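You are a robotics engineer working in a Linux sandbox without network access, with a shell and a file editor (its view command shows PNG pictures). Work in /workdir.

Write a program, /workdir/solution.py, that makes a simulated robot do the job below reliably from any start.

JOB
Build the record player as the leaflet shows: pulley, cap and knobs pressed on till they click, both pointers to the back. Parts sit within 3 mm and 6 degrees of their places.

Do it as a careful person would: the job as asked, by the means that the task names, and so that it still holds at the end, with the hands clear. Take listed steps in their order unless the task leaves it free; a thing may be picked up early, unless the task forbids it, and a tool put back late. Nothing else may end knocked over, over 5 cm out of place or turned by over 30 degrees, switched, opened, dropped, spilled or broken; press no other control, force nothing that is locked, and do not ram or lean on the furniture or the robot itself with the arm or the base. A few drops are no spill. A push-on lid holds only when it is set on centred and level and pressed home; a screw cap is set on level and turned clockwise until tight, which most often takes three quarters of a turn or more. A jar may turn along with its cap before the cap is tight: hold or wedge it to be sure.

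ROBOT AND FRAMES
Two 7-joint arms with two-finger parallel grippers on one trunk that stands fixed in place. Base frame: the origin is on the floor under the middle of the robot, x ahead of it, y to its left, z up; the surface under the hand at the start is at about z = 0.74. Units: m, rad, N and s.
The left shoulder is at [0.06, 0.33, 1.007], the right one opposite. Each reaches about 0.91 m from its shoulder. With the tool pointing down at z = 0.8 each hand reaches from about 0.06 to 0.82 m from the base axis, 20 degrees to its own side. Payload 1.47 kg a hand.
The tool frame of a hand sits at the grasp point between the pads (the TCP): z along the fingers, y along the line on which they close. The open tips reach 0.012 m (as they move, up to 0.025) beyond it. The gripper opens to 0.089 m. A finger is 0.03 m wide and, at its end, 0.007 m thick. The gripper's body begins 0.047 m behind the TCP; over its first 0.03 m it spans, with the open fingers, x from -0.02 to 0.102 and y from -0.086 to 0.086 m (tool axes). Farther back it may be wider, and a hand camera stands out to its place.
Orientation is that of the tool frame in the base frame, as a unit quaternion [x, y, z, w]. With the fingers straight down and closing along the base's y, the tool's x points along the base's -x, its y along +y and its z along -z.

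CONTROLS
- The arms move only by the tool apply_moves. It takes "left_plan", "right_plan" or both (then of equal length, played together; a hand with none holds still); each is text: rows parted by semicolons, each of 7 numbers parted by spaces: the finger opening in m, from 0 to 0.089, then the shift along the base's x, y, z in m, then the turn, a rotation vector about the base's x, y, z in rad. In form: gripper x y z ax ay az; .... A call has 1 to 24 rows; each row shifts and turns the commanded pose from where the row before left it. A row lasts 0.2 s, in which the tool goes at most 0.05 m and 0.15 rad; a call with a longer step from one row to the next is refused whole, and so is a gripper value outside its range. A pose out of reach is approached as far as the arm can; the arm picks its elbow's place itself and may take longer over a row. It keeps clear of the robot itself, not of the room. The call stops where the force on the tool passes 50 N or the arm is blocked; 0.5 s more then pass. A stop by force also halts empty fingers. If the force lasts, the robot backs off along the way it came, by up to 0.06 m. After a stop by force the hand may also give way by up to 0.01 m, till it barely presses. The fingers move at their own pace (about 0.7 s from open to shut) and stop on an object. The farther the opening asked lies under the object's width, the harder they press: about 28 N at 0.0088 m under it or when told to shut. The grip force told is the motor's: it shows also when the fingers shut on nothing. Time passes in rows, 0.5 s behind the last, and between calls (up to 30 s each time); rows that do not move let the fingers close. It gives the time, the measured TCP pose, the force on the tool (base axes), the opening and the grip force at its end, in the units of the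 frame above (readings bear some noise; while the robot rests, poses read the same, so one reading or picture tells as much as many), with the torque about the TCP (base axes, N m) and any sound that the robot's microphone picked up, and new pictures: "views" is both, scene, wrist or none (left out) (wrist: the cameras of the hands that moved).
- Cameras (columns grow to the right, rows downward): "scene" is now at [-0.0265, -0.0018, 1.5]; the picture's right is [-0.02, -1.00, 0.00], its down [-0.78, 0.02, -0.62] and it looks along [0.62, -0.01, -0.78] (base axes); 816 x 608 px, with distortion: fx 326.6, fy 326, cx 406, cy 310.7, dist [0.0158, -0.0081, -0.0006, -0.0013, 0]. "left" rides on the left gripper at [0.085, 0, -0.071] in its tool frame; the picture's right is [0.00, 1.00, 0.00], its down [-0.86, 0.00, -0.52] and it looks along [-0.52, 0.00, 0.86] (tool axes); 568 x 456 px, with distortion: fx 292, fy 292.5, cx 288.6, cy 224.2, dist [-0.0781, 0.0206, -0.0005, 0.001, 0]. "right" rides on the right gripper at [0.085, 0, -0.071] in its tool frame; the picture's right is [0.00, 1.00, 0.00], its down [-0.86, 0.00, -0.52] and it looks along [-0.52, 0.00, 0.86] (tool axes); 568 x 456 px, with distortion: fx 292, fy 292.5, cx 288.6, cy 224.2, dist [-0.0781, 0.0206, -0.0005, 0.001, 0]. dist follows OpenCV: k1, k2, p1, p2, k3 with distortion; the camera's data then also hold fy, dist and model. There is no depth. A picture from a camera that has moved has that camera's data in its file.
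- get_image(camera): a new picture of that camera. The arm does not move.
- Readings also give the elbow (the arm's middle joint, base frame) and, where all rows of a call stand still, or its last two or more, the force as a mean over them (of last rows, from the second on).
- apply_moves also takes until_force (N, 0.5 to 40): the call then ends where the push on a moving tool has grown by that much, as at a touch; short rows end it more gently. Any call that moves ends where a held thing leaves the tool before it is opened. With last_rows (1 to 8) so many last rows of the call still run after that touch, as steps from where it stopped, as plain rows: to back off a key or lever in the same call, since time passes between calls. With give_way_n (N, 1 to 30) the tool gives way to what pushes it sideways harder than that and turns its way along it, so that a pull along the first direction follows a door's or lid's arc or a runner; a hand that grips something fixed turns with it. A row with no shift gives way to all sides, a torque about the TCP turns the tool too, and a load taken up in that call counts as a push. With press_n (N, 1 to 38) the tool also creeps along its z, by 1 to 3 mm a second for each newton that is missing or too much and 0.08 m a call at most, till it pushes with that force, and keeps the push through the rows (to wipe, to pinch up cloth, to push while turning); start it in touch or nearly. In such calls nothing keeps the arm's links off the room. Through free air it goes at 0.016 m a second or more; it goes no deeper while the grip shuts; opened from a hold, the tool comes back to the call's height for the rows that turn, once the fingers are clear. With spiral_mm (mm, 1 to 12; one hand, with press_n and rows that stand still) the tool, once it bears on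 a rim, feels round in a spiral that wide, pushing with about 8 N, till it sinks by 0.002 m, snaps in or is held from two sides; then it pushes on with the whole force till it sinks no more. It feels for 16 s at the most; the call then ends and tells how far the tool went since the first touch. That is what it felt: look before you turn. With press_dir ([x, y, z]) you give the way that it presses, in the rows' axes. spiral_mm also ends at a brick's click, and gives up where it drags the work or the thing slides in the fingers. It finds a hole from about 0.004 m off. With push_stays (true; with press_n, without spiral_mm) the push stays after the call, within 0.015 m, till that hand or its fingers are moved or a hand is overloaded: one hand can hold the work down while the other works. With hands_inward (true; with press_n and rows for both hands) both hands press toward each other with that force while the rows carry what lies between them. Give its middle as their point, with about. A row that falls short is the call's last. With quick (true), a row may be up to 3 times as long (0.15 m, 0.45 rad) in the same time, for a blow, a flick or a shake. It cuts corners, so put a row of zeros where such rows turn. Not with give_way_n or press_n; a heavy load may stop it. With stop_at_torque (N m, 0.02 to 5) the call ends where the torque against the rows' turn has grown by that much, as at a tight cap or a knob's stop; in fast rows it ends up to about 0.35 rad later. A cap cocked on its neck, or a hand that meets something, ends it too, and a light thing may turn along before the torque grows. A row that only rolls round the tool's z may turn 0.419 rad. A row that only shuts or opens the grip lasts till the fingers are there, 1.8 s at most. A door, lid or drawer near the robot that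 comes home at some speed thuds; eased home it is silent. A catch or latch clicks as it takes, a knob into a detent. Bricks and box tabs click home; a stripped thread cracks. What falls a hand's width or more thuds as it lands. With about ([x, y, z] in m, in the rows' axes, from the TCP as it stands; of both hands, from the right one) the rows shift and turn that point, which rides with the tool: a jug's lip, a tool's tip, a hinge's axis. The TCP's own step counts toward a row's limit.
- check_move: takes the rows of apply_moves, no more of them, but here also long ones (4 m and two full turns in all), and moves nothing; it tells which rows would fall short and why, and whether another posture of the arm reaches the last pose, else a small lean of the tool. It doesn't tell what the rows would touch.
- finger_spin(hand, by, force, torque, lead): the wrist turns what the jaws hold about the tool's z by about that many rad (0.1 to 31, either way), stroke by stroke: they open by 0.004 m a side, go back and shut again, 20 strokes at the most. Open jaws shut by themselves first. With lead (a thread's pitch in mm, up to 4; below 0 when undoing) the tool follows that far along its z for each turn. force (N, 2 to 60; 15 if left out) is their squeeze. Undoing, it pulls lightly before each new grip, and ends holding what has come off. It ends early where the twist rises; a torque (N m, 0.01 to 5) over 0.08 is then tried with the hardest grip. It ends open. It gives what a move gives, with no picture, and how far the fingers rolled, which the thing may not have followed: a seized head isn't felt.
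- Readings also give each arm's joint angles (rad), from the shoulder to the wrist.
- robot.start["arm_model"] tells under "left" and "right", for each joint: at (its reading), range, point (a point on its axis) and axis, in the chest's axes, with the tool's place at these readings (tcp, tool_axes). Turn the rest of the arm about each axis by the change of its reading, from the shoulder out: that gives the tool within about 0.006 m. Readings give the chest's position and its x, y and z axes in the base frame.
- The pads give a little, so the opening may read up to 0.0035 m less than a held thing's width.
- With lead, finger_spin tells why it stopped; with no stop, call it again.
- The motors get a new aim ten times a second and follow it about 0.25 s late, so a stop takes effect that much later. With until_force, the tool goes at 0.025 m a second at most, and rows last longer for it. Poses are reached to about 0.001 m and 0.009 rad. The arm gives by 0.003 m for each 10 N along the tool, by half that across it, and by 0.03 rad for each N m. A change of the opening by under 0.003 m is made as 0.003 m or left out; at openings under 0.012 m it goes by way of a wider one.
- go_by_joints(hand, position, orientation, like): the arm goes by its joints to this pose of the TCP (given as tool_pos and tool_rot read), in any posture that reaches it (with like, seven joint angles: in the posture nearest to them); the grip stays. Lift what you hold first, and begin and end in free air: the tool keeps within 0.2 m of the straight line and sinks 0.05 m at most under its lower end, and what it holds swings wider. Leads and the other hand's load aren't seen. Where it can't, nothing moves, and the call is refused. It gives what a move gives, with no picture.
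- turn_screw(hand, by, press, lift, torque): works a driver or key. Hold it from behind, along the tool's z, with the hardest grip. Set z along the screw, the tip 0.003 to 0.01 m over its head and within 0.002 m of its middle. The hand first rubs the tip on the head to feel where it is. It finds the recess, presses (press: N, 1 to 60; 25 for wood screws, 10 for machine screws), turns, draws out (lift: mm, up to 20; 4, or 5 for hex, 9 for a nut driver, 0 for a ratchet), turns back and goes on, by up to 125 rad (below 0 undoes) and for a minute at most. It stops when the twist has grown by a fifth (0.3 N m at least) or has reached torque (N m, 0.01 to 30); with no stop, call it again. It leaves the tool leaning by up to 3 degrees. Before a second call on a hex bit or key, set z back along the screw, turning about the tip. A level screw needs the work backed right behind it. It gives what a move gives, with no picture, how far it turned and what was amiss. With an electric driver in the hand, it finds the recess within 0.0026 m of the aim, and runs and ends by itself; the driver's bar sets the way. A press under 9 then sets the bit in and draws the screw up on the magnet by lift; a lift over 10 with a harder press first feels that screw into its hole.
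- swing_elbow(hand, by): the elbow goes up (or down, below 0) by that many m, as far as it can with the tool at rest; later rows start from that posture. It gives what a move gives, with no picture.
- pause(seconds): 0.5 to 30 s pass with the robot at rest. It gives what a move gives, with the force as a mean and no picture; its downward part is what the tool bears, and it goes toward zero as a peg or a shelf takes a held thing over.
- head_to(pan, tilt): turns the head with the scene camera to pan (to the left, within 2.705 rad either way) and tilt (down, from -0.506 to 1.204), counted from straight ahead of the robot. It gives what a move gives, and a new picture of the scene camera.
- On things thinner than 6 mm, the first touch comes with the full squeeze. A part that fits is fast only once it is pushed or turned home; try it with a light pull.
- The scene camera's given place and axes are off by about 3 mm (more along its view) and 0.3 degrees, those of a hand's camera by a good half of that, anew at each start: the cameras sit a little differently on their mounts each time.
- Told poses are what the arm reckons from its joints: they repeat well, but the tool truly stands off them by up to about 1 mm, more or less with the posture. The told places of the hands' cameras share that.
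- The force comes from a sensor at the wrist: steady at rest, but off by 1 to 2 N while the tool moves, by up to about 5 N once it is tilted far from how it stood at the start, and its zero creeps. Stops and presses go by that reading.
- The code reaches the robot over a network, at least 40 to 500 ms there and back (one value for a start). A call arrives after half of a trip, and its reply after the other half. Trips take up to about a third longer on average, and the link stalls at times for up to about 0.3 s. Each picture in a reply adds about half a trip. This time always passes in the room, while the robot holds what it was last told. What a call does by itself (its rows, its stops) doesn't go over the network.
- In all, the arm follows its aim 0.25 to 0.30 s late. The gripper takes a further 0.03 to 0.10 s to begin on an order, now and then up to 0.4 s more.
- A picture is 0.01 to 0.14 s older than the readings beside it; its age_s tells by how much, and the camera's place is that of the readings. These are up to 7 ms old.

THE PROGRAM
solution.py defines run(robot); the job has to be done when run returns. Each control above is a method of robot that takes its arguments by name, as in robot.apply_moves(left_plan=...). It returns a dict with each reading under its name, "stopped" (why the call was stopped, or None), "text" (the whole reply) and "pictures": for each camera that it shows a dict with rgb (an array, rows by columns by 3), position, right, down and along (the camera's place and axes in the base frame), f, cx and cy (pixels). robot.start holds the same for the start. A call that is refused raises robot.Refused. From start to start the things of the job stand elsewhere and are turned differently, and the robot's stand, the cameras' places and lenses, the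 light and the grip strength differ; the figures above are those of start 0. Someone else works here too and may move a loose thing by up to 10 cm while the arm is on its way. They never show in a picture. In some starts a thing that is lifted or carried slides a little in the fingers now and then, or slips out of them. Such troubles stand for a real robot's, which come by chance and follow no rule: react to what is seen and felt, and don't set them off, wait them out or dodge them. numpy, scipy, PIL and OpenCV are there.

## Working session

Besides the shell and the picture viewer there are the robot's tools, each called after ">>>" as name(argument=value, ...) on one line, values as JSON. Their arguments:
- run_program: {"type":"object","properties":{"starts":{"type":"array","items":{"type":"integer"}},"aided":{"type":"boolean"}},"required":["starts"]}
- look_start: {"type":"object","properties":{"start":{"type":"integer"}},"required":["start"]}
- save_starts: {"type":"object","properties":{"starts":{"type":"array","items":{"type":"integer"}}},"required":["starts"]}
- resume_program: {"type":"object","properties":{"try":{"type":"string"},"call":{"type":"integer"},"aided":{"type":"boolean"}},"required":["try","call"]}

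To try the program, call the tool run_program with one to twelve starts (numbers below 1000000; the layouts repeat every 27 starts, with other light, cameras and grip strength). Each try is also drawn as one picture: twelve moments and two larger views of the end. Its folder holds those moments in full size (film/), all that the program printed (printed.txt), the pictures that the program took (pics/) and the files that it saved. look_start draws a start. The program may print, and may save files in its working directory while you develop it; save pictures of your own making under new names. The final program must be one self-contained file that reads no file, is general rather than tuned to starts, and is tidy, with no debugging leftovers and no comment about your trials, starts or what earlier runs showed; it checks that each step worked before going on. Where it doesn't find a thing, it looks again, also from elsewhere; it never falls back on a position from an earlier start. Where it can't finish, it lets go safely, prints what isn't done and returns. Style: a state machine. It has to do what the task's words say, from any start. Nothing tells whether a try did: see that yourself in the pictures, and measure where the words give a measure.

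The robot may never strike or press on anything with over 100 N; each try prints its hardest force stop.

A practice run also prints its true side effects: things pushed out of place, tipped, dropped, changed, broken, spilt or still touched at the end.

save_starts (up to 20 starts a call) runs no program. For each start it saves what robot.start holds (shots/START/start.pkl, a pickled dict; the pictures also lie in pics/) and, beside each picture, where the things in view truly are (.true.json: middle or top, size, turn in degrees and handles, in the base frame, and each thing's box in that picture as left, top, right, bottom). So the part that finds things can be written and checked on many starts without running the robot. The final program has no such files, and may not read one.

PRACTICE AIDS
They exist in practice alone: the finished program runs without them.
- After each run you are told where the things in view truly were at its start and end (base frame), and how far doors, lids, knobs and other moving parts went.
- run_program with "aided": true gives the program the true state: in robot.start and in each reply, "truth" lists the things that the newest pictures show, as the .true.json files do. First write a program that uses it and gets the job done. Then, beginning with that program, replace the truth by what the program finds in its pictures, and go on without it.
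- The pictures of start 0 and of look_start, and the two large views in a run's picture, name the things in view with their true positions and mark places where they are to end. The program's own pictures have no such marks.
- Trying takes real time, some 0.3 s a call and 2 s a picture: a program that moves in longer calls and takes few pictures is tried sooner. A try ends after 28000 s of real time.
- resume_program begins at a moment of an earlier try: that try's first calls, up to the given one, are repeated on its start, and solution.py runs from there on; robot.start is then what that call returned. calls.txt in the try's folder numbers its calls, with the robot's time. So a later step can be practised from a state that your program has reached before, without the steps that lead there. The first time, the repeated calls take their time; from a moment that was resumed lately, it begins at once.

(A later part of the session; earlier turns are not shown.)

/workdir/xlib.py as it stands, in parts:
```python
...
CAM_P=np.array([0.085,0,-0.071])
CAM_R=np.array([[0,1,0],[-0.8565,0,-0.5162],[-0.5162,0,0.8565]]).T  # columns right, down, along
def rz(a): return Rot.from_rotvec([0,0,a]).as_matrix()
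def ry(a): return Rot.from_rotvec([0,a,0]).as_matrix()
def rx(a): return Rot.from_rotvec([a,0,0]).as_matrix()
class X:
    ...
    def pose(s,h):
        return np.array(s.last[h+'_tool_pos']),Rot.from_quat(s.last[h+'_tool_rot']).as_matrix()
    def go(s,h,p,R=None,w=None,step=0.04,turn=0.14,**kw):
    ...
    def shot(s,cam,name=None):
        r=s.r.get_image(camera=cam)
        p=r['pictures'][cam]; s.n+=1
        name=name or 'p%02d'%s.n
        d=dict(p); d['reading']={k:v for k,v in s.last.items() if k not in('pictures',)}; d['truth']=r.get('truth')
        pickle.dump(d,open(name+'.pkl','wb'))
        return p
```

>>> run_program(starts=[23], aided=true)

```text
start 23: the program ran to its end; ended at 18 s after 16 calls; force stops 0; side effects: none; picture: runs/004_start23/film.png
truly, at the start (base frame, m): idler wheel middle [0.601, -0.227, 0.755], turned -16.0 degrees; platter middle [0.491, 0.308, 0.77], turned -77.0 degrees; pickup arm middle [0.347, -0.377, 0.761], turned 66.0 degrees; counterweight middle [0.547, -0.429, 0.75], turned 3.0 degrees; motor pulley middle [0.551, -0.273, 0.757], turned 152.0 degrees; idler cap middle [0.308, 0.045, 0.756], turned -6.0 degrees; pointer knob middle [0.309, 0.28, 0.76], turned -19.0 degrees; pointer knob middle [0.263, 0.128, 0.751], turned 91.0 degrees; record player plinth middle [0.477, -0.025, 0.804], turned -90.0 degrees; grey job board middle [0.447, -0.025, 0.759], turned -90.0 degrees; record player leaflet middle [0.807, -0.04, 0.873], turned -96.0 degrees
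truly, at the end (base frame, m): idler wheel middle [0.601, -0.227, 0.755], turned -16.0 degrees; platter middle [0.491, 0.308, 0.77], turned -77.0 degrees; pickup arm middle [0.347, -0.377, 0.761], turned 66.0 degrees; counterweight middle [0.547, -0.429, 0.75], turned 3.0 degrees; motor pulley middle [0.551, -0.273, 0.757], turned 152.0 degrees; idler cap middle [0.308, 0.045, 0.756], turned -6.0 degrees; pointer knob middle [0.309, 0.28, 0.76], turned -19.0 degrees; pointer knob middle [0.263, 0.128, 0.751], turned 91.0 degrees; record player leaflet middle [0.807, -0.04, 0.873], turned -96.0 degrees; record player plinth middle [0.477, -0.025, 0.804], turned -90.0 degrees; grey job board middle [0.447, -0.025, 0.759], turned -90.0 degrees
 152.0, 'tilt': 90, 'foot_top_z': [0.751, 0.764]}, {'name': 'idler cap', 'centre': [0.308, 0.045, 0.756], 'size': [0.014, 0.014, 0.01], 'yaw': -6.0, 'tilt': 0, 'foot_top_z': [0.751, 0.76]}, {'name': 'pointer knob', 'centre': [0.309, 0.28, 0.76], 'size': [0.022, 0.022, 0.018], 'yaw': -19.0, 'tilt': 0, 'foot_top_z': [0.751, 0.769]}, {'name': 'pointer knob', 'centre': [0.263, 0.128, 0.751], 'size': [0.022, 0.022, 0.018], 'yaw': 91.0, 'tilt': 90, 'foot_top_z': [0.736, 0.766]}, {'name': 'record player plinth', 'centre': [0.477, -0.025, 0.804], 'size': [0.28, 0.22, 0.106], 'yaw': -90.0, 'tilt': 0, 'foot_top_z': [0.751, 0.857]}, {'name': 'grey job board', 'centre': [0.447, -0.025, 0.759], 'size': [0.78, 0.34, 0.039], 'yaw': -90.0, 'tilt': 0, 'foot_top_z': [0.74, 0.779]}, {'name': 'record player leaflet', 'centre': [0.807, -0.04, 0.873], 'size': [0.42, 0.193, 0.265], 'yaw': -96.0, 'tilt': 0, 'foot_top_z': [0.74, 1.005]}]
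time_s: 6.3
left_tool_pos: [0.3498, 0.3497, 1.0997]
left_tool_rot: [0.0, 1.0, 0.0, 0.001]
left_contact_force: [0.4, 0.0, 0.1]
left_torque: [0.01, 0.05, -0.01]
left_width: 0.0888
left_finger_force: 0.1
left_joint angles: [0.396, -0.672, -0.304, 2.211, -0.187, 1.578, -2.988]
left_elbow: [-0.0662, 0.4, 1.268]
right_tool_pos: [0.5698, -0.039, 1.0147]
right_tool_rot: [-0.002, 0.953, 0.002, 0.301]
right_contact_force: [0.5, 0.1, 0.1]
right_torque: [-0.03, 0.05, -0.01]
right_width: 0.0888
right_finger_force: 0.1
right_joint angles: [-1.201, -1.051, 1.414, 1.984, 1.089, 0.885, 3.051]
right_elbow: [0.018, -0.078, 1.1601]
right joints allow a turn about the tool's z of: [0.0, -6.283]
chest position: [0.0001, 0.0, 1.0072]
chest axes: [[1.0, 0.0, -0.0001], [0.0, 1.0, 0.0], [0.0001, 0.0, 1.0]]
head pan, tilt: [-0.072, 1.021]
short right [0.712 0.09  1.018] 0.11936824840359873 0.0020371193045153014 time_s: 7.6
left_tool_pos: [0.3496, 0.3498, 1.0997]
left_tool_rot: [0.0, 1.0, 0.0, 0.001]
left_contact_force: [0.2, -0.2, 0.2]
left_torque: [0.03, 0.03, 0.01]
left_width: 0.0888
left_finger_force: 0.1
left_joint angles: [0.396, -0.672, -0.304, 2.211, -0.187, 1.578, -2.988]
left_elbow: [-0.0662, 0.4,
short right [0.687 0.09  0.938] 0.09928492018650362 0.004017613362469053 time_s: 14.2
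left_tool_pos: [0.3498, 0.3496, 1.0998]
left_tool_rot: [0.0, 1.0, 0.0, 0.001]
left_contact_force: [0.0, -0.2, 0.1]
left_torque: [0.04, 0.0, 0.0]
left_width: 0.0888
left_finger_force: 0.0
left_joint angles: [0.396, -0.67, -0.304, 2.211, -0.187, 1.578, -2.988]
left_elbow: [-0.0662, 0.4, 1
```

```bash
cd /workdir; ls -R runs/004_start23; cat runs/004_start23/calls.txt; cat > mont.py <<'E'
import sys
from PIL import Image, ImageDraw
def mont(files,out,cols=2,scale=1.0,rot=True):
    ims=[]
    for f in files:
        im=Image.open(f).convert('RGB')
        if rot and im.size==(568,456): im=im.rotate(180)
        im=im.resize((int(im.width*scale),int(im.height*scale)),Image.LANCZOS)
        ImageDraw.Draw(im).text((4,4),f.split('/')[-1],fill=(0,255,255))
        ims.append(im)
    w=max(i.width for i in ims);h=max(i.height for i in ims)
    rows=(len(ims)+cols-1)//cols
    W=Image.new('RGB',(w*min(cols,len(ims)),h*rows))
    for k,im in enumerate(ims): W.paste(im,((k%cols)*w,(k//cols)*h))
    W.save(out)
if __name__=='__main__':
    mont(sys.argv[4:],sys.argv[1],int(sys.argv[2]),float(sys.argv[3]))
E
python3 mont.py v/a.png 2 1.6 $(ls runs/004_start23/pics/*right.png | tail -7 | head -4)
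python3 mont.py v/b.png 2 1.6 $(ls runs/004_start23/pics/*right.png | tail -3)
```

```text
runs/004_start23:
calls.txt
film
film.png
p01.pkl
p02.pkl
p03.pkl
p04.pkl
p05.pkl
p06.pkl
p07.pkl
pics
printed.txt
solution.py

runs/004_start23/film:
00_0s.png
01_0s.png
02_6s.png
03_6s.png
04_6s.png
05_12s.png
06_12s.png
07_18s.png
08_18s.png
09_18s.png
10_18s.png
11_18s.png

runs/004_start23/pics:
000_left.json
000_left.png
000_right.json
000_right.png
000_scene.json
000_scene.png
005_right.json
005_right.png
007_right.json
007_right.png
009_right.json
009_right.png
012_right.json
012_right.png
014_right.json
014_right.png
016_right.json
016_right.png
019_right.json
019_right.png
1 2.6 s apply_moves
2 4.9 s apply_moves
3 6.3 s apply_moves
4 6.4 s get_image
5 7.6 s apply_moves
6 7.7 s get_image
7 9.8 s apply_moves
8 9.9 s get_image
9 11.6 s apply_moves
10 11.7 s get_image
11 14.2 s apply_moves
12 14.4 s get_image
13 15.5 s apply_moves
14 15.6 s get_image
15 17.9 s apply_moves
16 18.0 s get_image
```

View /workdir/v/a.png

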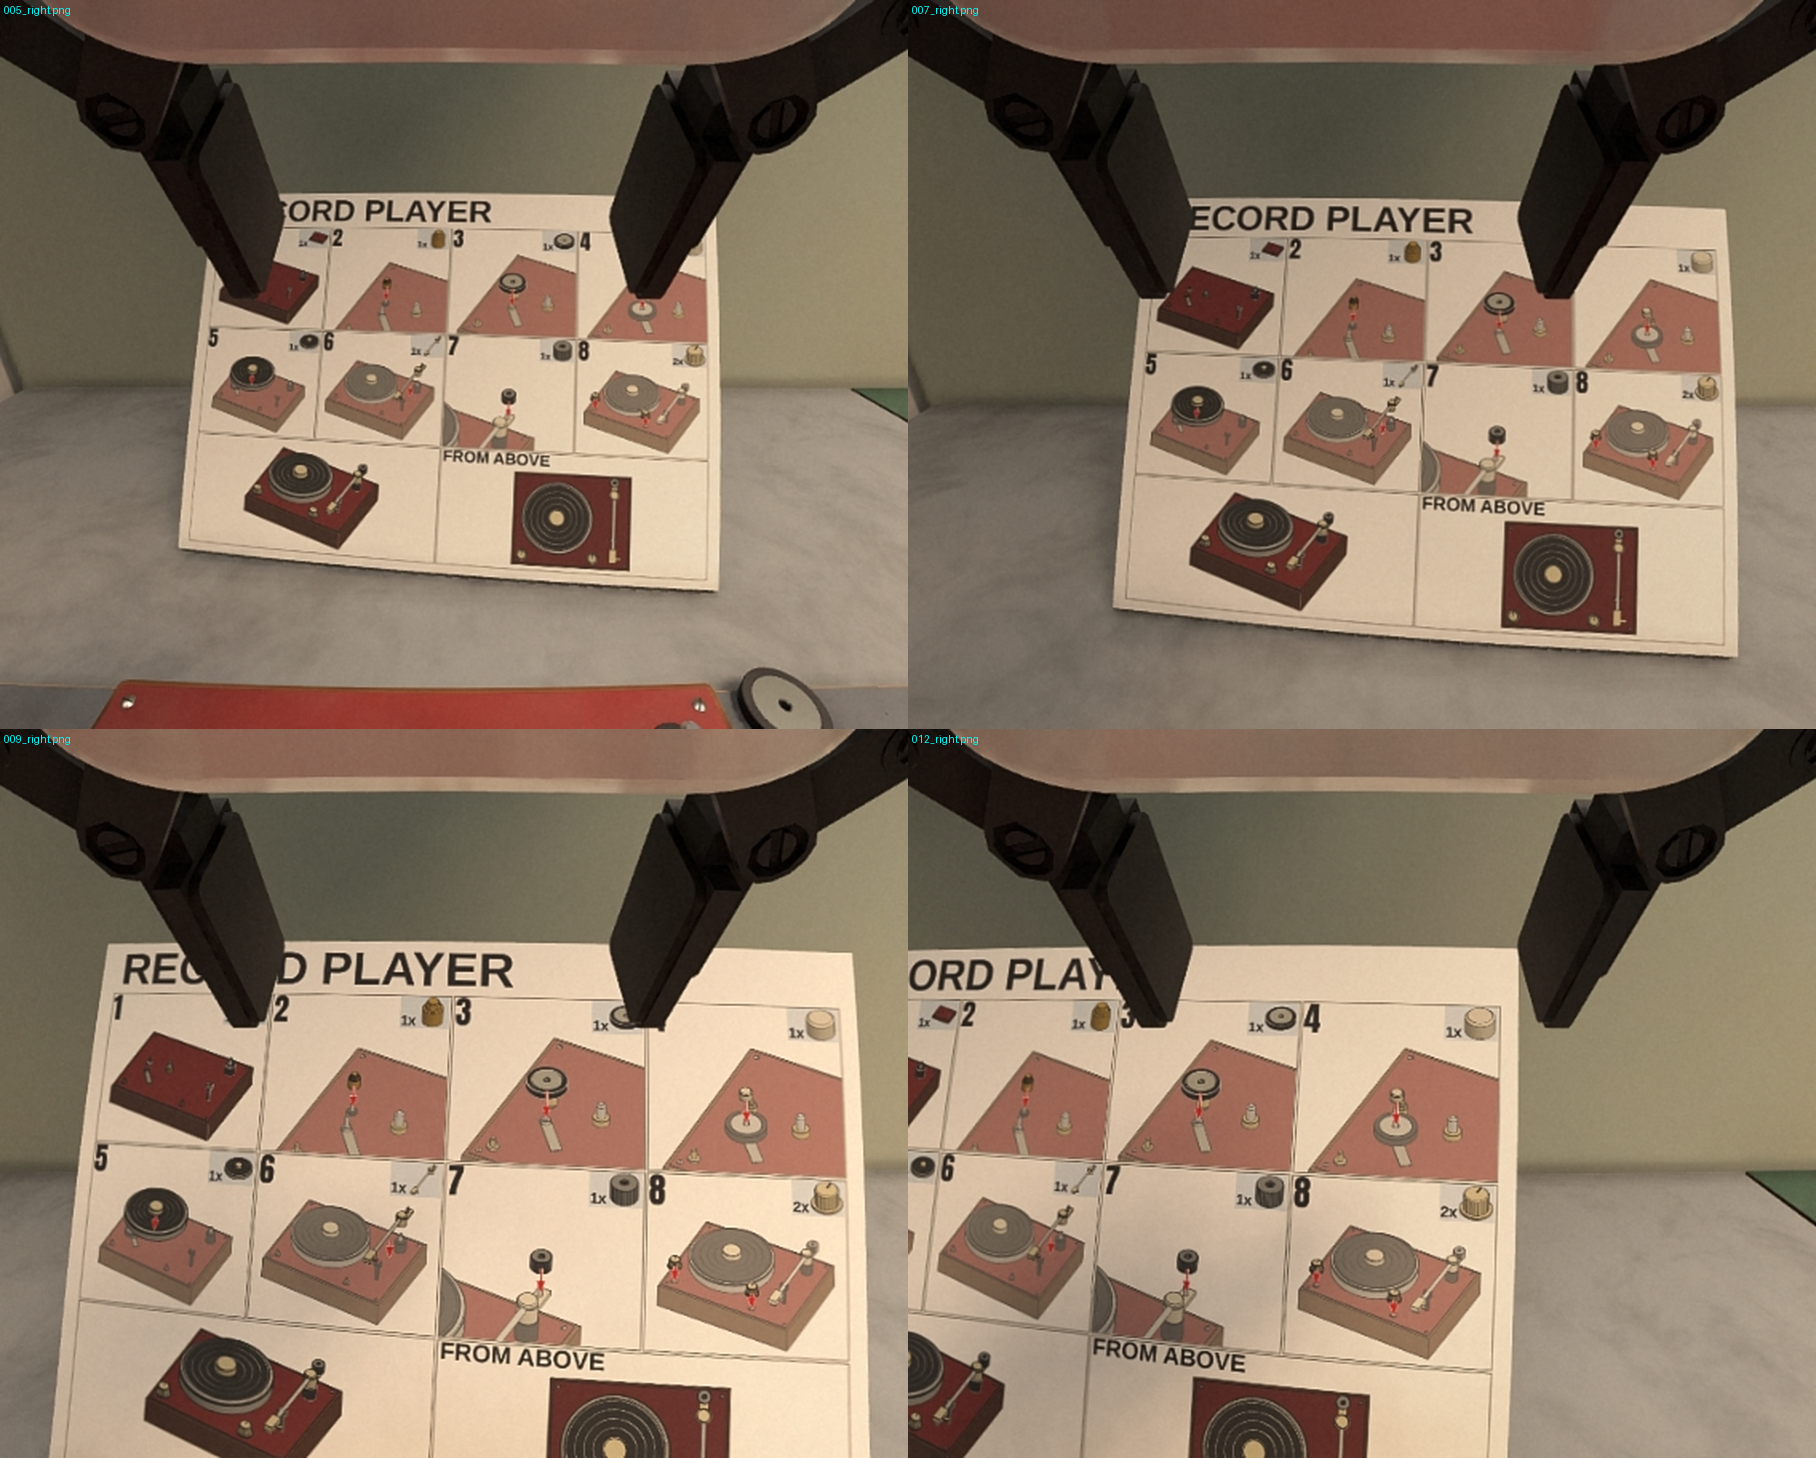

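```bash
cd /workdir; cat > kin.py <<'E'
import numpy as np
from scipy.spatial.transform import Rotation as Rot
def hat(a): return np.array([[0,-a[2],a[1]],[a[2],0,-a[0]],[-a[1],a[0],0]])
class Arm:
    def __init__(s,start,h):
        m=start['arm_model'][h]; c=np.array(start['chest position']); A=np.array(start['chest axes']).T
        s.at=np.array(m['at']); s.lo,s.hi=np.array(m['range']).T
        s.pt=np.array(m['point'])@A.T+c; s.ax=np.array(m['axis'])@A.T; s.ax/=np.linalg.norm(s.ax,axis=1)[:,None]
        s.tcp=A@np.array(m['tcp'])+c; s.R=Rot.from_matrix(A@np.array(m['tool_axes']).T).as_matrix()
        s.K=np.array([hat(a) for a in s.ax]); s.K2=s.K@s.K
    def fk(s,q):
        q=np.atleast_2d(q); n=len(q); R=np.tile(np.eye(3),(n,1,1)); t=np.zeros((n,3)); P=np.zeros((n,7,3)); Z=np.zeros((n,7,3))
        for i in range(7):
            P[:,i]=R@s.pt[i]+t; Z[:,i]=R@s.ax[i]
            d=(q[:,i]-s.at[i])[:,None,None]
            R=R@(np.eye(3)+np.sin(d)*s.K[i]+(1-np.cos(d))*s.K2[i])
            t=P[:,i]-R@s.pt[i]
        return R@s.tcp+t,R@s.R,P,Z
    def ik(s,p,R,q0,it=60,margin=0.05):
        q=np.array(np.atleast_2d(q0),float)
        for k in range(it):
            pp,RR,P,Z=s.fk(q)
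            e=np.hstack([p-pp,0.25*Rot.from_matrix(R@RR.transpose(0,2,1)).as_rotvec()])
            J=np.concatenate([np.cross(Z,pp[:,None]-P),0.25*Z],2).transpose(0,2,1)
            dq=(J.transpose(0,2,1)@np.linalg.solve(J@J.transpose(0,2,1)+1e-4*np.eye(6),e[...,None]))[...,0]
            dq*=np.minimum(1,0.3/np.maximum(1e-9,np.abs(dq).max(1)))[:,None]
            q=np.clip(q+dq,s.lo+margin,s.hi-margin)
        return q,np.linalg.norm(e,axis=1),P
E
python3 - <<'E'
import pickle,numpy as np,glob
from kin import *
np.set_printoptions(precision=4,suppress=True)
st=pickle.load(open('shots/23/start.pkl','rb'))
for h in('left','right'):
    a=Arm(st,h)
    p,R,P,Z=a.fk(np.zeros(7)); print(h,p,R,P,Z,sep='\n')
    for f in sorted(glob.glob('runs/004_start23/p0*.pkl')):
        r=pickle.load(open(f,'rb'))['reading']
        q=r[h+'_joint angles']; p,R,P,Z=a.fk(q); print(np.array(q),p[0]-r[h+'_tool_pos'],Rot.from_matrix(R[0]@Rot.from_quat(r[h+'_tool_rot']).as_matrix().T).as_rotvec(),P[0,3]-r[h+'_elbow'])
print(r.keys())
print(pickle.load(open('runs/004_start23/p02.pkl','rb'))['reading']['text'])
E
```

```text
left
[[-0.0412  0.3299  1.8894]]
[[[-1.     -0.0001 -0.0001]
  [ 0.0001 -1.     -0.0001]
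  [-0.0001 -0.0001  1.    ]]]
[[[ 0.06    0.33    1.0072]
  [ 0.06    0.33    1.0072]
  [ 0.0601  0.33    1.3002]
  [ 0.1125  0.3299  1.3002]
  [ 0.0349  0.3299  1.6426]
  [ 0.0349  0.3299  1.6426]
  [-0.0411  0.33    1.7396]]]
[[[ 0.      0.     -1.    ]
  [ 0.0001  1.      0.    ]
  [ 0.      0.     -1.    ]
  [-0.      1.      0.    ]
  [ 0.0001  0.0001 -1.    ]
  [-0.      1.      0.0001]
  [ 0.0001  0.0001 -1.    ]]]
[ 0.396 -0.672 -0.304  2.211 -0.187  1.578 -2.988] [-0.0004  0.0003  0.0006] [-0.0008  0.0003  0.0001] [ 0.0001 -0.0003 -0.0003]
[ 0.396 -0.672 -0.304  2.211 -0.187  1.578 -2.988] [-0.0002  0.0002  0.0006] [-0.0008  0.0003  0.0001] [ 0.0001 -0.0003 -0.0003]
[ 0.396 -0.67  -0.304  2.211 -0.187  1.578 -2.988] [-0.0002  0.0002 -0.    ] [0.     0.0021 0.0001] [ 0.0006 -0.0005 -0.0001]
[ 0.396 -0.67  -0.304  2.211 -0.187  1.578 -2.988] [-0.0002  0.0003 -0.    ] [0.     0.0021 0.0001] [ 0.0006 -0.0005 -0.0001]
[ 0.396 -0.67  -0.304  2.211 -0.187  1.578 -2.988] [-0.0002  0.0003 -0.    ] [0.     0.0021 0.0001] [ 0.0006 -0.0005 -0.0001]
[ 0.396 -0.67  -0.304  2.211 -0.187  1.578 -2.988] [-0.0001  0.0002 -0.    ] [0.     0.0021 0.0001] [ 0.0006 -0.0005 -0.0001]
[ 0.396 -0.67  -0.304  2.211 -0.187  1.578 -2.988] [-0.0002  0.0002  0.0001] [0.     0.0021 0.0001] [ 0.0006 -0.0005 -0.0001]
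right
[[-0.0411 -0.3299  1.8893]]
[[[-1.     -0.0002 -0.0001]
  [ 0.0002 -1.      0.0001]
  [-0.0001  0.0001  1.    ]]]
[[[ 0.06   -0.33    1.0072]
  [ 0.06   -0.33    1.0072]
  [ 0.06   -0.33    1.3002]
  [ 0.1125 -0.33    1.3002]
  [ 0.035  -0.3299  1.6426]
  [ 0.035  -0.3299  1.6426]
  [-0.041  -0.3299  1.7395]]]
[[[ 0.      0.      1.    ]
  [ 0.      1.      0.    ]
  [-0.      0.      1.    ]
  [ 0.0001  1.     -0.    ]
  [-0.0001  0.0001  1.    ]
  [ 0.0001  1.     -0.0001]
  [-0.0001  0.0001  1.    ]]]
[-1.201 -1.051  1.414  1.984  1.089  0.885  3.051] [-0.0001 -0.0001  0.0004] [-0.0005 -0.0006  0.0007] [-0.0001 -0.     -0.0002]
[-1.552 -1.559  1.152  1.655  1.566  1.377  3.067] [-0.0001  0.0005 -0.0006] [ 0.0006 -0.0003  0.0017] [-0.0004 -0.0005 -0.0002]
[-1.831 -1.484  1.213  1.428  1.618  1.333  3.005] [-0.0001 -0.0002 -0.0003] [-0.0011  0.0018 -0.0002] [ 0.0004 -0.0002  0.    ]
[-1.866 -1.447  1.23   1.677  1.667  1.339  2.704] [ 0.0002 -0.0001  0.0002] [ 0.0001 -0.0007  0.0003] [ 0.0002 -0.0004 -0.0002]
[-1.724 -1.489  1.349  1.478  1.56   1.19   3.058] [-0.0005  0.0009  0.0002] [-0.0012  0.0005  0.0025] [-0.0001 -0.0003 -0.0002]
[-1.662 -1.513  1.395  1.639  1.607  1.14   2.948] [-0.0005 -0.     -0.    ] [0.0008 0.0029 0.0005] [0.     0.0001 0.0003]
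[-1.719 -1.461  1.407  1.864  1.703  1.15   2.635] [0.0002 0.0006 0.0003] [-0.0027 -0.0006  0.0018] [ 0.0002  0.0004 -0.0003]
dict_keys(['stopped', 'text', 'time_s', 'left_tool_pos', 'left_tool_rot', 'left_contact_force', 'left_torque', 'left_width', 'left_finger_force', 'left_joint angles', 'left_elbow', 'right_tool_pos', 'right_tool_rot', 'right_contact_force', 'right_torque', 'right_width', 'right_finger_force', 'right_joint angles', 'right_elbow', "right joints allow a turn about the tool's z of", 'chest position', 'chest axes', 'head pan, tilt', 'truth'])
time_s: 7.6
left_tool_pos: [0.3496, 0.3498, 1.0997]
left_tool_rot: [0.0, 1.0, 0.0, 0.001]
left_contact_force: [0.2, -0.2, 0.2]
left_torque: [0.03, 0.03, 0.01]
left_width: 0.0888
left_finger_force: 0.1
left_joint angles: [0.396, -0.672, -0.304, 2.211, -0.187, 1.578, -2.988]
left_elbow: [-0.0662, 0.4, 1.268]
right_tool_pos: [0.623, 0.0101, 1.0161]
right_tool_rot: [0.0, 0.954, -0.001, 0.301]
right_contact_force: [0.2, 0.5, 0.0]
right_torque: [-0.08, 0.03, -0.06]
right_width: 0.0888
right_finger_force: 0.0
right_joint angles: [-1.552, -1.559, 1.152, 1.655, 1.566, 1.377, 3.067]
right_elbow: [0.1028, -0.036, 1.0322]
right hand out of reach, approached as far as the arm can: row 2 (row 2: joint 7 at its end (1 is at the shoulder); short by 0.004 m and 0.0 rad)
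right joints allow a turn about the tool's z of: [0.0, -6.109]
chest position: [-0.0001, 0.0, 1.0072]
chest axes: [[1.0, 0.0001, 0.0001], [-0.0001, 1.0, 0.0], [-0.0001, 0.0, 1.0]]
head pan, tilt: [-0.072, 1.021]
```

```bash
cd /workdir; cat > xlib2.py <<'E'
def tool(az,pitch=0.,roll=0.):
    """az: heading of the camera side; pitch>0 lifts the camera side"""
    return rz(az)@ry(-pitch)@rx(roll)@np.diag([1.,-1,-1])
SH={'left':np.array([0.06,0.33,1.007]),'right':np.array([0.06,-0.33,1.007])}
class Y(X):
    def __init__(s,robot):
        X.__init__(s,robot); 
        st=robot.start if 'arm_model' in robot.start else None
        s.arm={h:Arm(robot.start,h) for h in('left','right')}
    def solve(s,h,p,R):
        a=s.arm[h]; sg=1 if h=='right' else -1
        b=np.arctan2(p[1]-SH[h][1],p[0]-SH[h][0])*sg
        seeds=[[b+d,0.3,-d*0.7,1.6,j5,1.3,j7] for j7 in(-2,0,2) for d in(0,-0.6,0.6) for j5 in (0,)]+[[b,0.6,0,1.8,j5,-0.5,j7] for j7 in(-2,0,2) for j5 in(0,)]
        q,e,P=a.ik(np.array(p),R,seeds,margin=0.12)
        cost=1e3*(e>1e-3)+0.3*abs(q[:,2])+0.3*abs(q[:,4])+0.5*np.maximum(0,abs(q[:,6])-2.3)-3*P[:,3,2]
        i=np.argmin(cost)
        return q[i] if e[i]<1e-3 else None
    def jump(s,h,p,R):
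        q=s.solve(h,p,R)
        if q is None: print('no ik',h,p); return False
        try:
            s.last=s.r.go_by_joints(hand=h,position=[float(v) for v in p],orientation=[float(v) for v in Rot.from_matrix(R).as_quat()],like=[float(v) for v in q])
        except s.r.Refused as e:
            print('refused',e); return False
        return True
    def reach(s,h,p,R,zs=0.97,**kw):
        p=np.array(p,float)
        if s.solve(h,p,R) is None: print('no ik',h,p); return False
        p0,R0=s.pose(h)
        if p0[2]<zs-0.005: s.go(h,[p0[0],p0[1],zs])
        if not s.jump(h,[p[0],p[1],max(zs,p[2])],R): return False
        s.go(h,p,R,**kw); return True
    def view(s,h,target,dist,az,pitch,name,off=0.2):
        R=tool(np.radians(az),np.radians(pitch))
        d=R@CAM_R@np.array([0,-np.sin(off),np.cos(off)])
        p=np.array(target)-d*dist-R@CAM_P
        if s.reach(h,p,R):
            s.shot(h,name); print(name,np.round(p,3))
E
cat > e2.py <<'E'
def run(robot):
    x=Y(robot)
    x.jump('left',[0.3,0.45,1.1],tool(0))
    h='right'
    x.view(h,[0.477,-0.025,0.80],0.26,0,31,'top',0.1)
    for az in (0,90,-90):
        x.view(h,[0.555,-0.135,0.835],0.13,az,-15,'pillar%d'%az,0)
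        x.view(h,[0.45,-0.135,0.835],0.13,az,-15,'rest%d'%az,0)
        x.view(h,[0.347,-0.377,0.761],0.2,az+60,0,'arm%d'%az,0.2)
    x.view(h,[0.555,-0.135,0.835],0.1,0,20,'pillartop',0.2)
    x.view(h,[0.601,-0.227,0.755],0.125,-60,0,'idler')
    x.view(h,[0.547,-0.429,0.75],0.115,0,0,'cw0')
    x.view(h,[0.547,-0.429,0.75],0.115,-90,0,'cw1')
    x.view(h,[0.551,-0.273,0.757],0.115,-30,0,'pul0')
    x.view(h,[0.551,-0.273,0.757],0.115,-120,0,'pul1')
    x.view(h,[0.551,-0.273,0.757],0.115,150,0,'pul2')
    x.reach(h,[0.3,-0.45,1.1],tool(0))
    h='left'
    for az in (0,90,-90):
        x.view(h,[0.47,0.05,0.815],0.145,az,-15,'motor%d'%az,0)
    x.view(h,[0.47,0.05,0.815],0.11,0,20,'motortop',0.2)
    x.view(h,[0.39,0.085,0.81],0.10,0,20,'speedtop',0.2)
    x.view(h,[0.39,0.085,0.81],0.14,90,-15,'speed90',0)
    x.view(h,[0.39,-0.07,0.81],0.10,0,20,'voltop',0.2)
    x.view(h,[0.309,0.28,0.76],0.115,0,0,'knob')
    x.view(h,[0.263,0.128,0.751],0.125,90,0,'knobl0')
    x.view(h,[0.263,0.128,0.751],0.125,-90,0,'knobl1')
    x.view(h,[0.308,0.045,0.756],0.115,90,0,'cap')
    x.view(h,[0.491,0.308,0.77],0.2,90,0,'platter',0.1)
E
cat kin.py xlib.py xlib2.py e2.py > solution.py
```

```text
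(no output)
```

>>> run_program(starts=[23], aided=true)

```text
start 23: the program ran to its end; ended at 179 s after 118 calls; force stops 0; side effects: none; picture: runs/005_start23/film.png
truly, at the start (base frame, m): idler wheel middle [0.601, -0.227, 0.755], turned -16.0 degrees; platter middle [0.491, 0.308, 0.77], turned -77.0 degrees; pickup arm middle [0.347, -0.377, 0.761], turned 66.0 degrees; counterweight middle [0.547, -0.429, 0.75], turned 3.0 degrees; motor pulley middle [0.551, -0.273, 0.757], turned 152.0 degrees; idler cap middle [0.308, 0.045, 0.756], turned -6.0 degrees; pointer knob middle [0.309, 0.28, 0.76], turned -19.0 degrees; pointer knob middle [0.263, 0.128, 0.751], turned 91.0 degrees; record player plinth middle [0.477, -0.025, 0.804], turned -90.0 degrees; grey job board middle [0.447, -0.025, 0.759], turned -90.0 degrees; record player leaflet middle [0.807, -0.04, 0.873], turned -96.0 degrees
truly, at the end (base frame, m): idler wheel middle [0.601, -0.227, 0.755], turned -16.0 degrees; platter middle [0.491, 0.308, 0.77], turned -77.0 degrees; pickup arm middle [0.347, -0.377, 0.761], turned 66.0 degrees; counterweight middle [0.547, -0.429, 0.75], turned 3.0 degrees; motor pulley middle [0.551, -0.273, 0.757], turned 152.0 degrees; idler cap middle [0.308, 0.045, 0.756], turned -6.0 degrees; pointer knob middle [0.309, 0.28, 0.76], turned -19.0 degrees; pointer knob middle [0.263, 0.128, 0.751], turned 91.0 degrees; record player plinth middle [0.477, -0.025, 0.804], turned -90.0 degrees; grey job board middle [0.447, -0.025, 0.759], turned -90.0 degrees
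top [ 0.415 -0.025  0.954]
pillar0 [ 0.548 -0.135  0.879]
rest0 [ 0.443 -0.135  0.879]
arm0 [ 0.338 -0.392  0.878]
pillar90 [ 0.555 -0.142  0.879]
rest90 [ 0.45  -0.142  0.879]
arm90 [ 0.362 -0.386  0.878]
pillar-90 [ 0.555 -0.128  0.879]
rest-90 [ 0.45  -0.128  0.879]
arm-90 [ 0.332 -0.368  0.878]
pillartop [ 0.499 -0.135  0.839]
idler [ 0.579 -0.19   0.802]
cw0 [ 0.501 -0.429  0.787]
cw1 [ 0.547 -0.383  0.787]
pul0 [ 0.511 -0.25   0.794]
pul1 [ 0.574 -0.233  0.794]
pul2 [ 0.591 -0.296  0.794]
motor0 [0.474 0.05  0.869]
motor90 [0.47  0.054 0.869]
motor-90 [0.47  0.046 0.869]
motortop [0.414 0.05  0.829]
speedtop [0.334 0.085 0.814]
speed90 [0.39  0.085 0.861]
voltop [ 0.334 -0.07   0.814]
knob [0.263 0.28  0.797]
knobl0 [0.263 0.085 0.798]
knobl1 [0.263 0.171 0.798]
cap [ 0.308 -0.001  0.793]
platter [0.491 0.309 0.88 ]
```

```bash
cd /workdir; cat > pm.py <<'E'
import sys,pickle
from PIL import Image, ImageDraw
def pm(files,out,cols=2,scale=1.6):
    ims=[]
    for f in files:
        im=Image.fromarray(pickle.load(open(f,'rb'))['rgb'])
        if im.size==(568,456): im=im.rotate(180)
        im=im.resize((int(im.width*scale),int(im.height*scale)),Image.LANCZOS)
        ImageDraw.Draw(im).text((4,4),f.split('/')[-1],fill=(0,255,255))
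        ims.append(im)
    w=max(i.width for i in ims);h=max(i.height for i in ims)
    rows=(len(ims)+cols-1)//cols
    W=Image.new('RGB',(w*min(cols,len(ims)),h*rows))
    for k,im in enumerate(ims): W.paste(im,((k%cols)*w,(k//cols)*h))
    W.save(out)
if __name__=='__main__':
    pm([sys.argv[4]+'/'+n+'.pkl' for n in sys.argv[5:]],sys.argv[1],int(sys.argv[2]),float(sys.argv[3]))
E
R=runs/005_start23
python3 pm.py v/a.png 2 1.6 $R top motor0 motor90 motortop
python3 pm.py v/b.png 2 1.6 $R pillar0 pillar90 rest0 rest90
python3 pm.py v/c.png 2 1.6 $R arm0 arm90 arm-90 platter
python3 pm.py v/d.png 3 1.1 $R idler cw0 cw1 pul0 pul1 pul2 knob knobl0 knobl1
```

```text
(no output)
```

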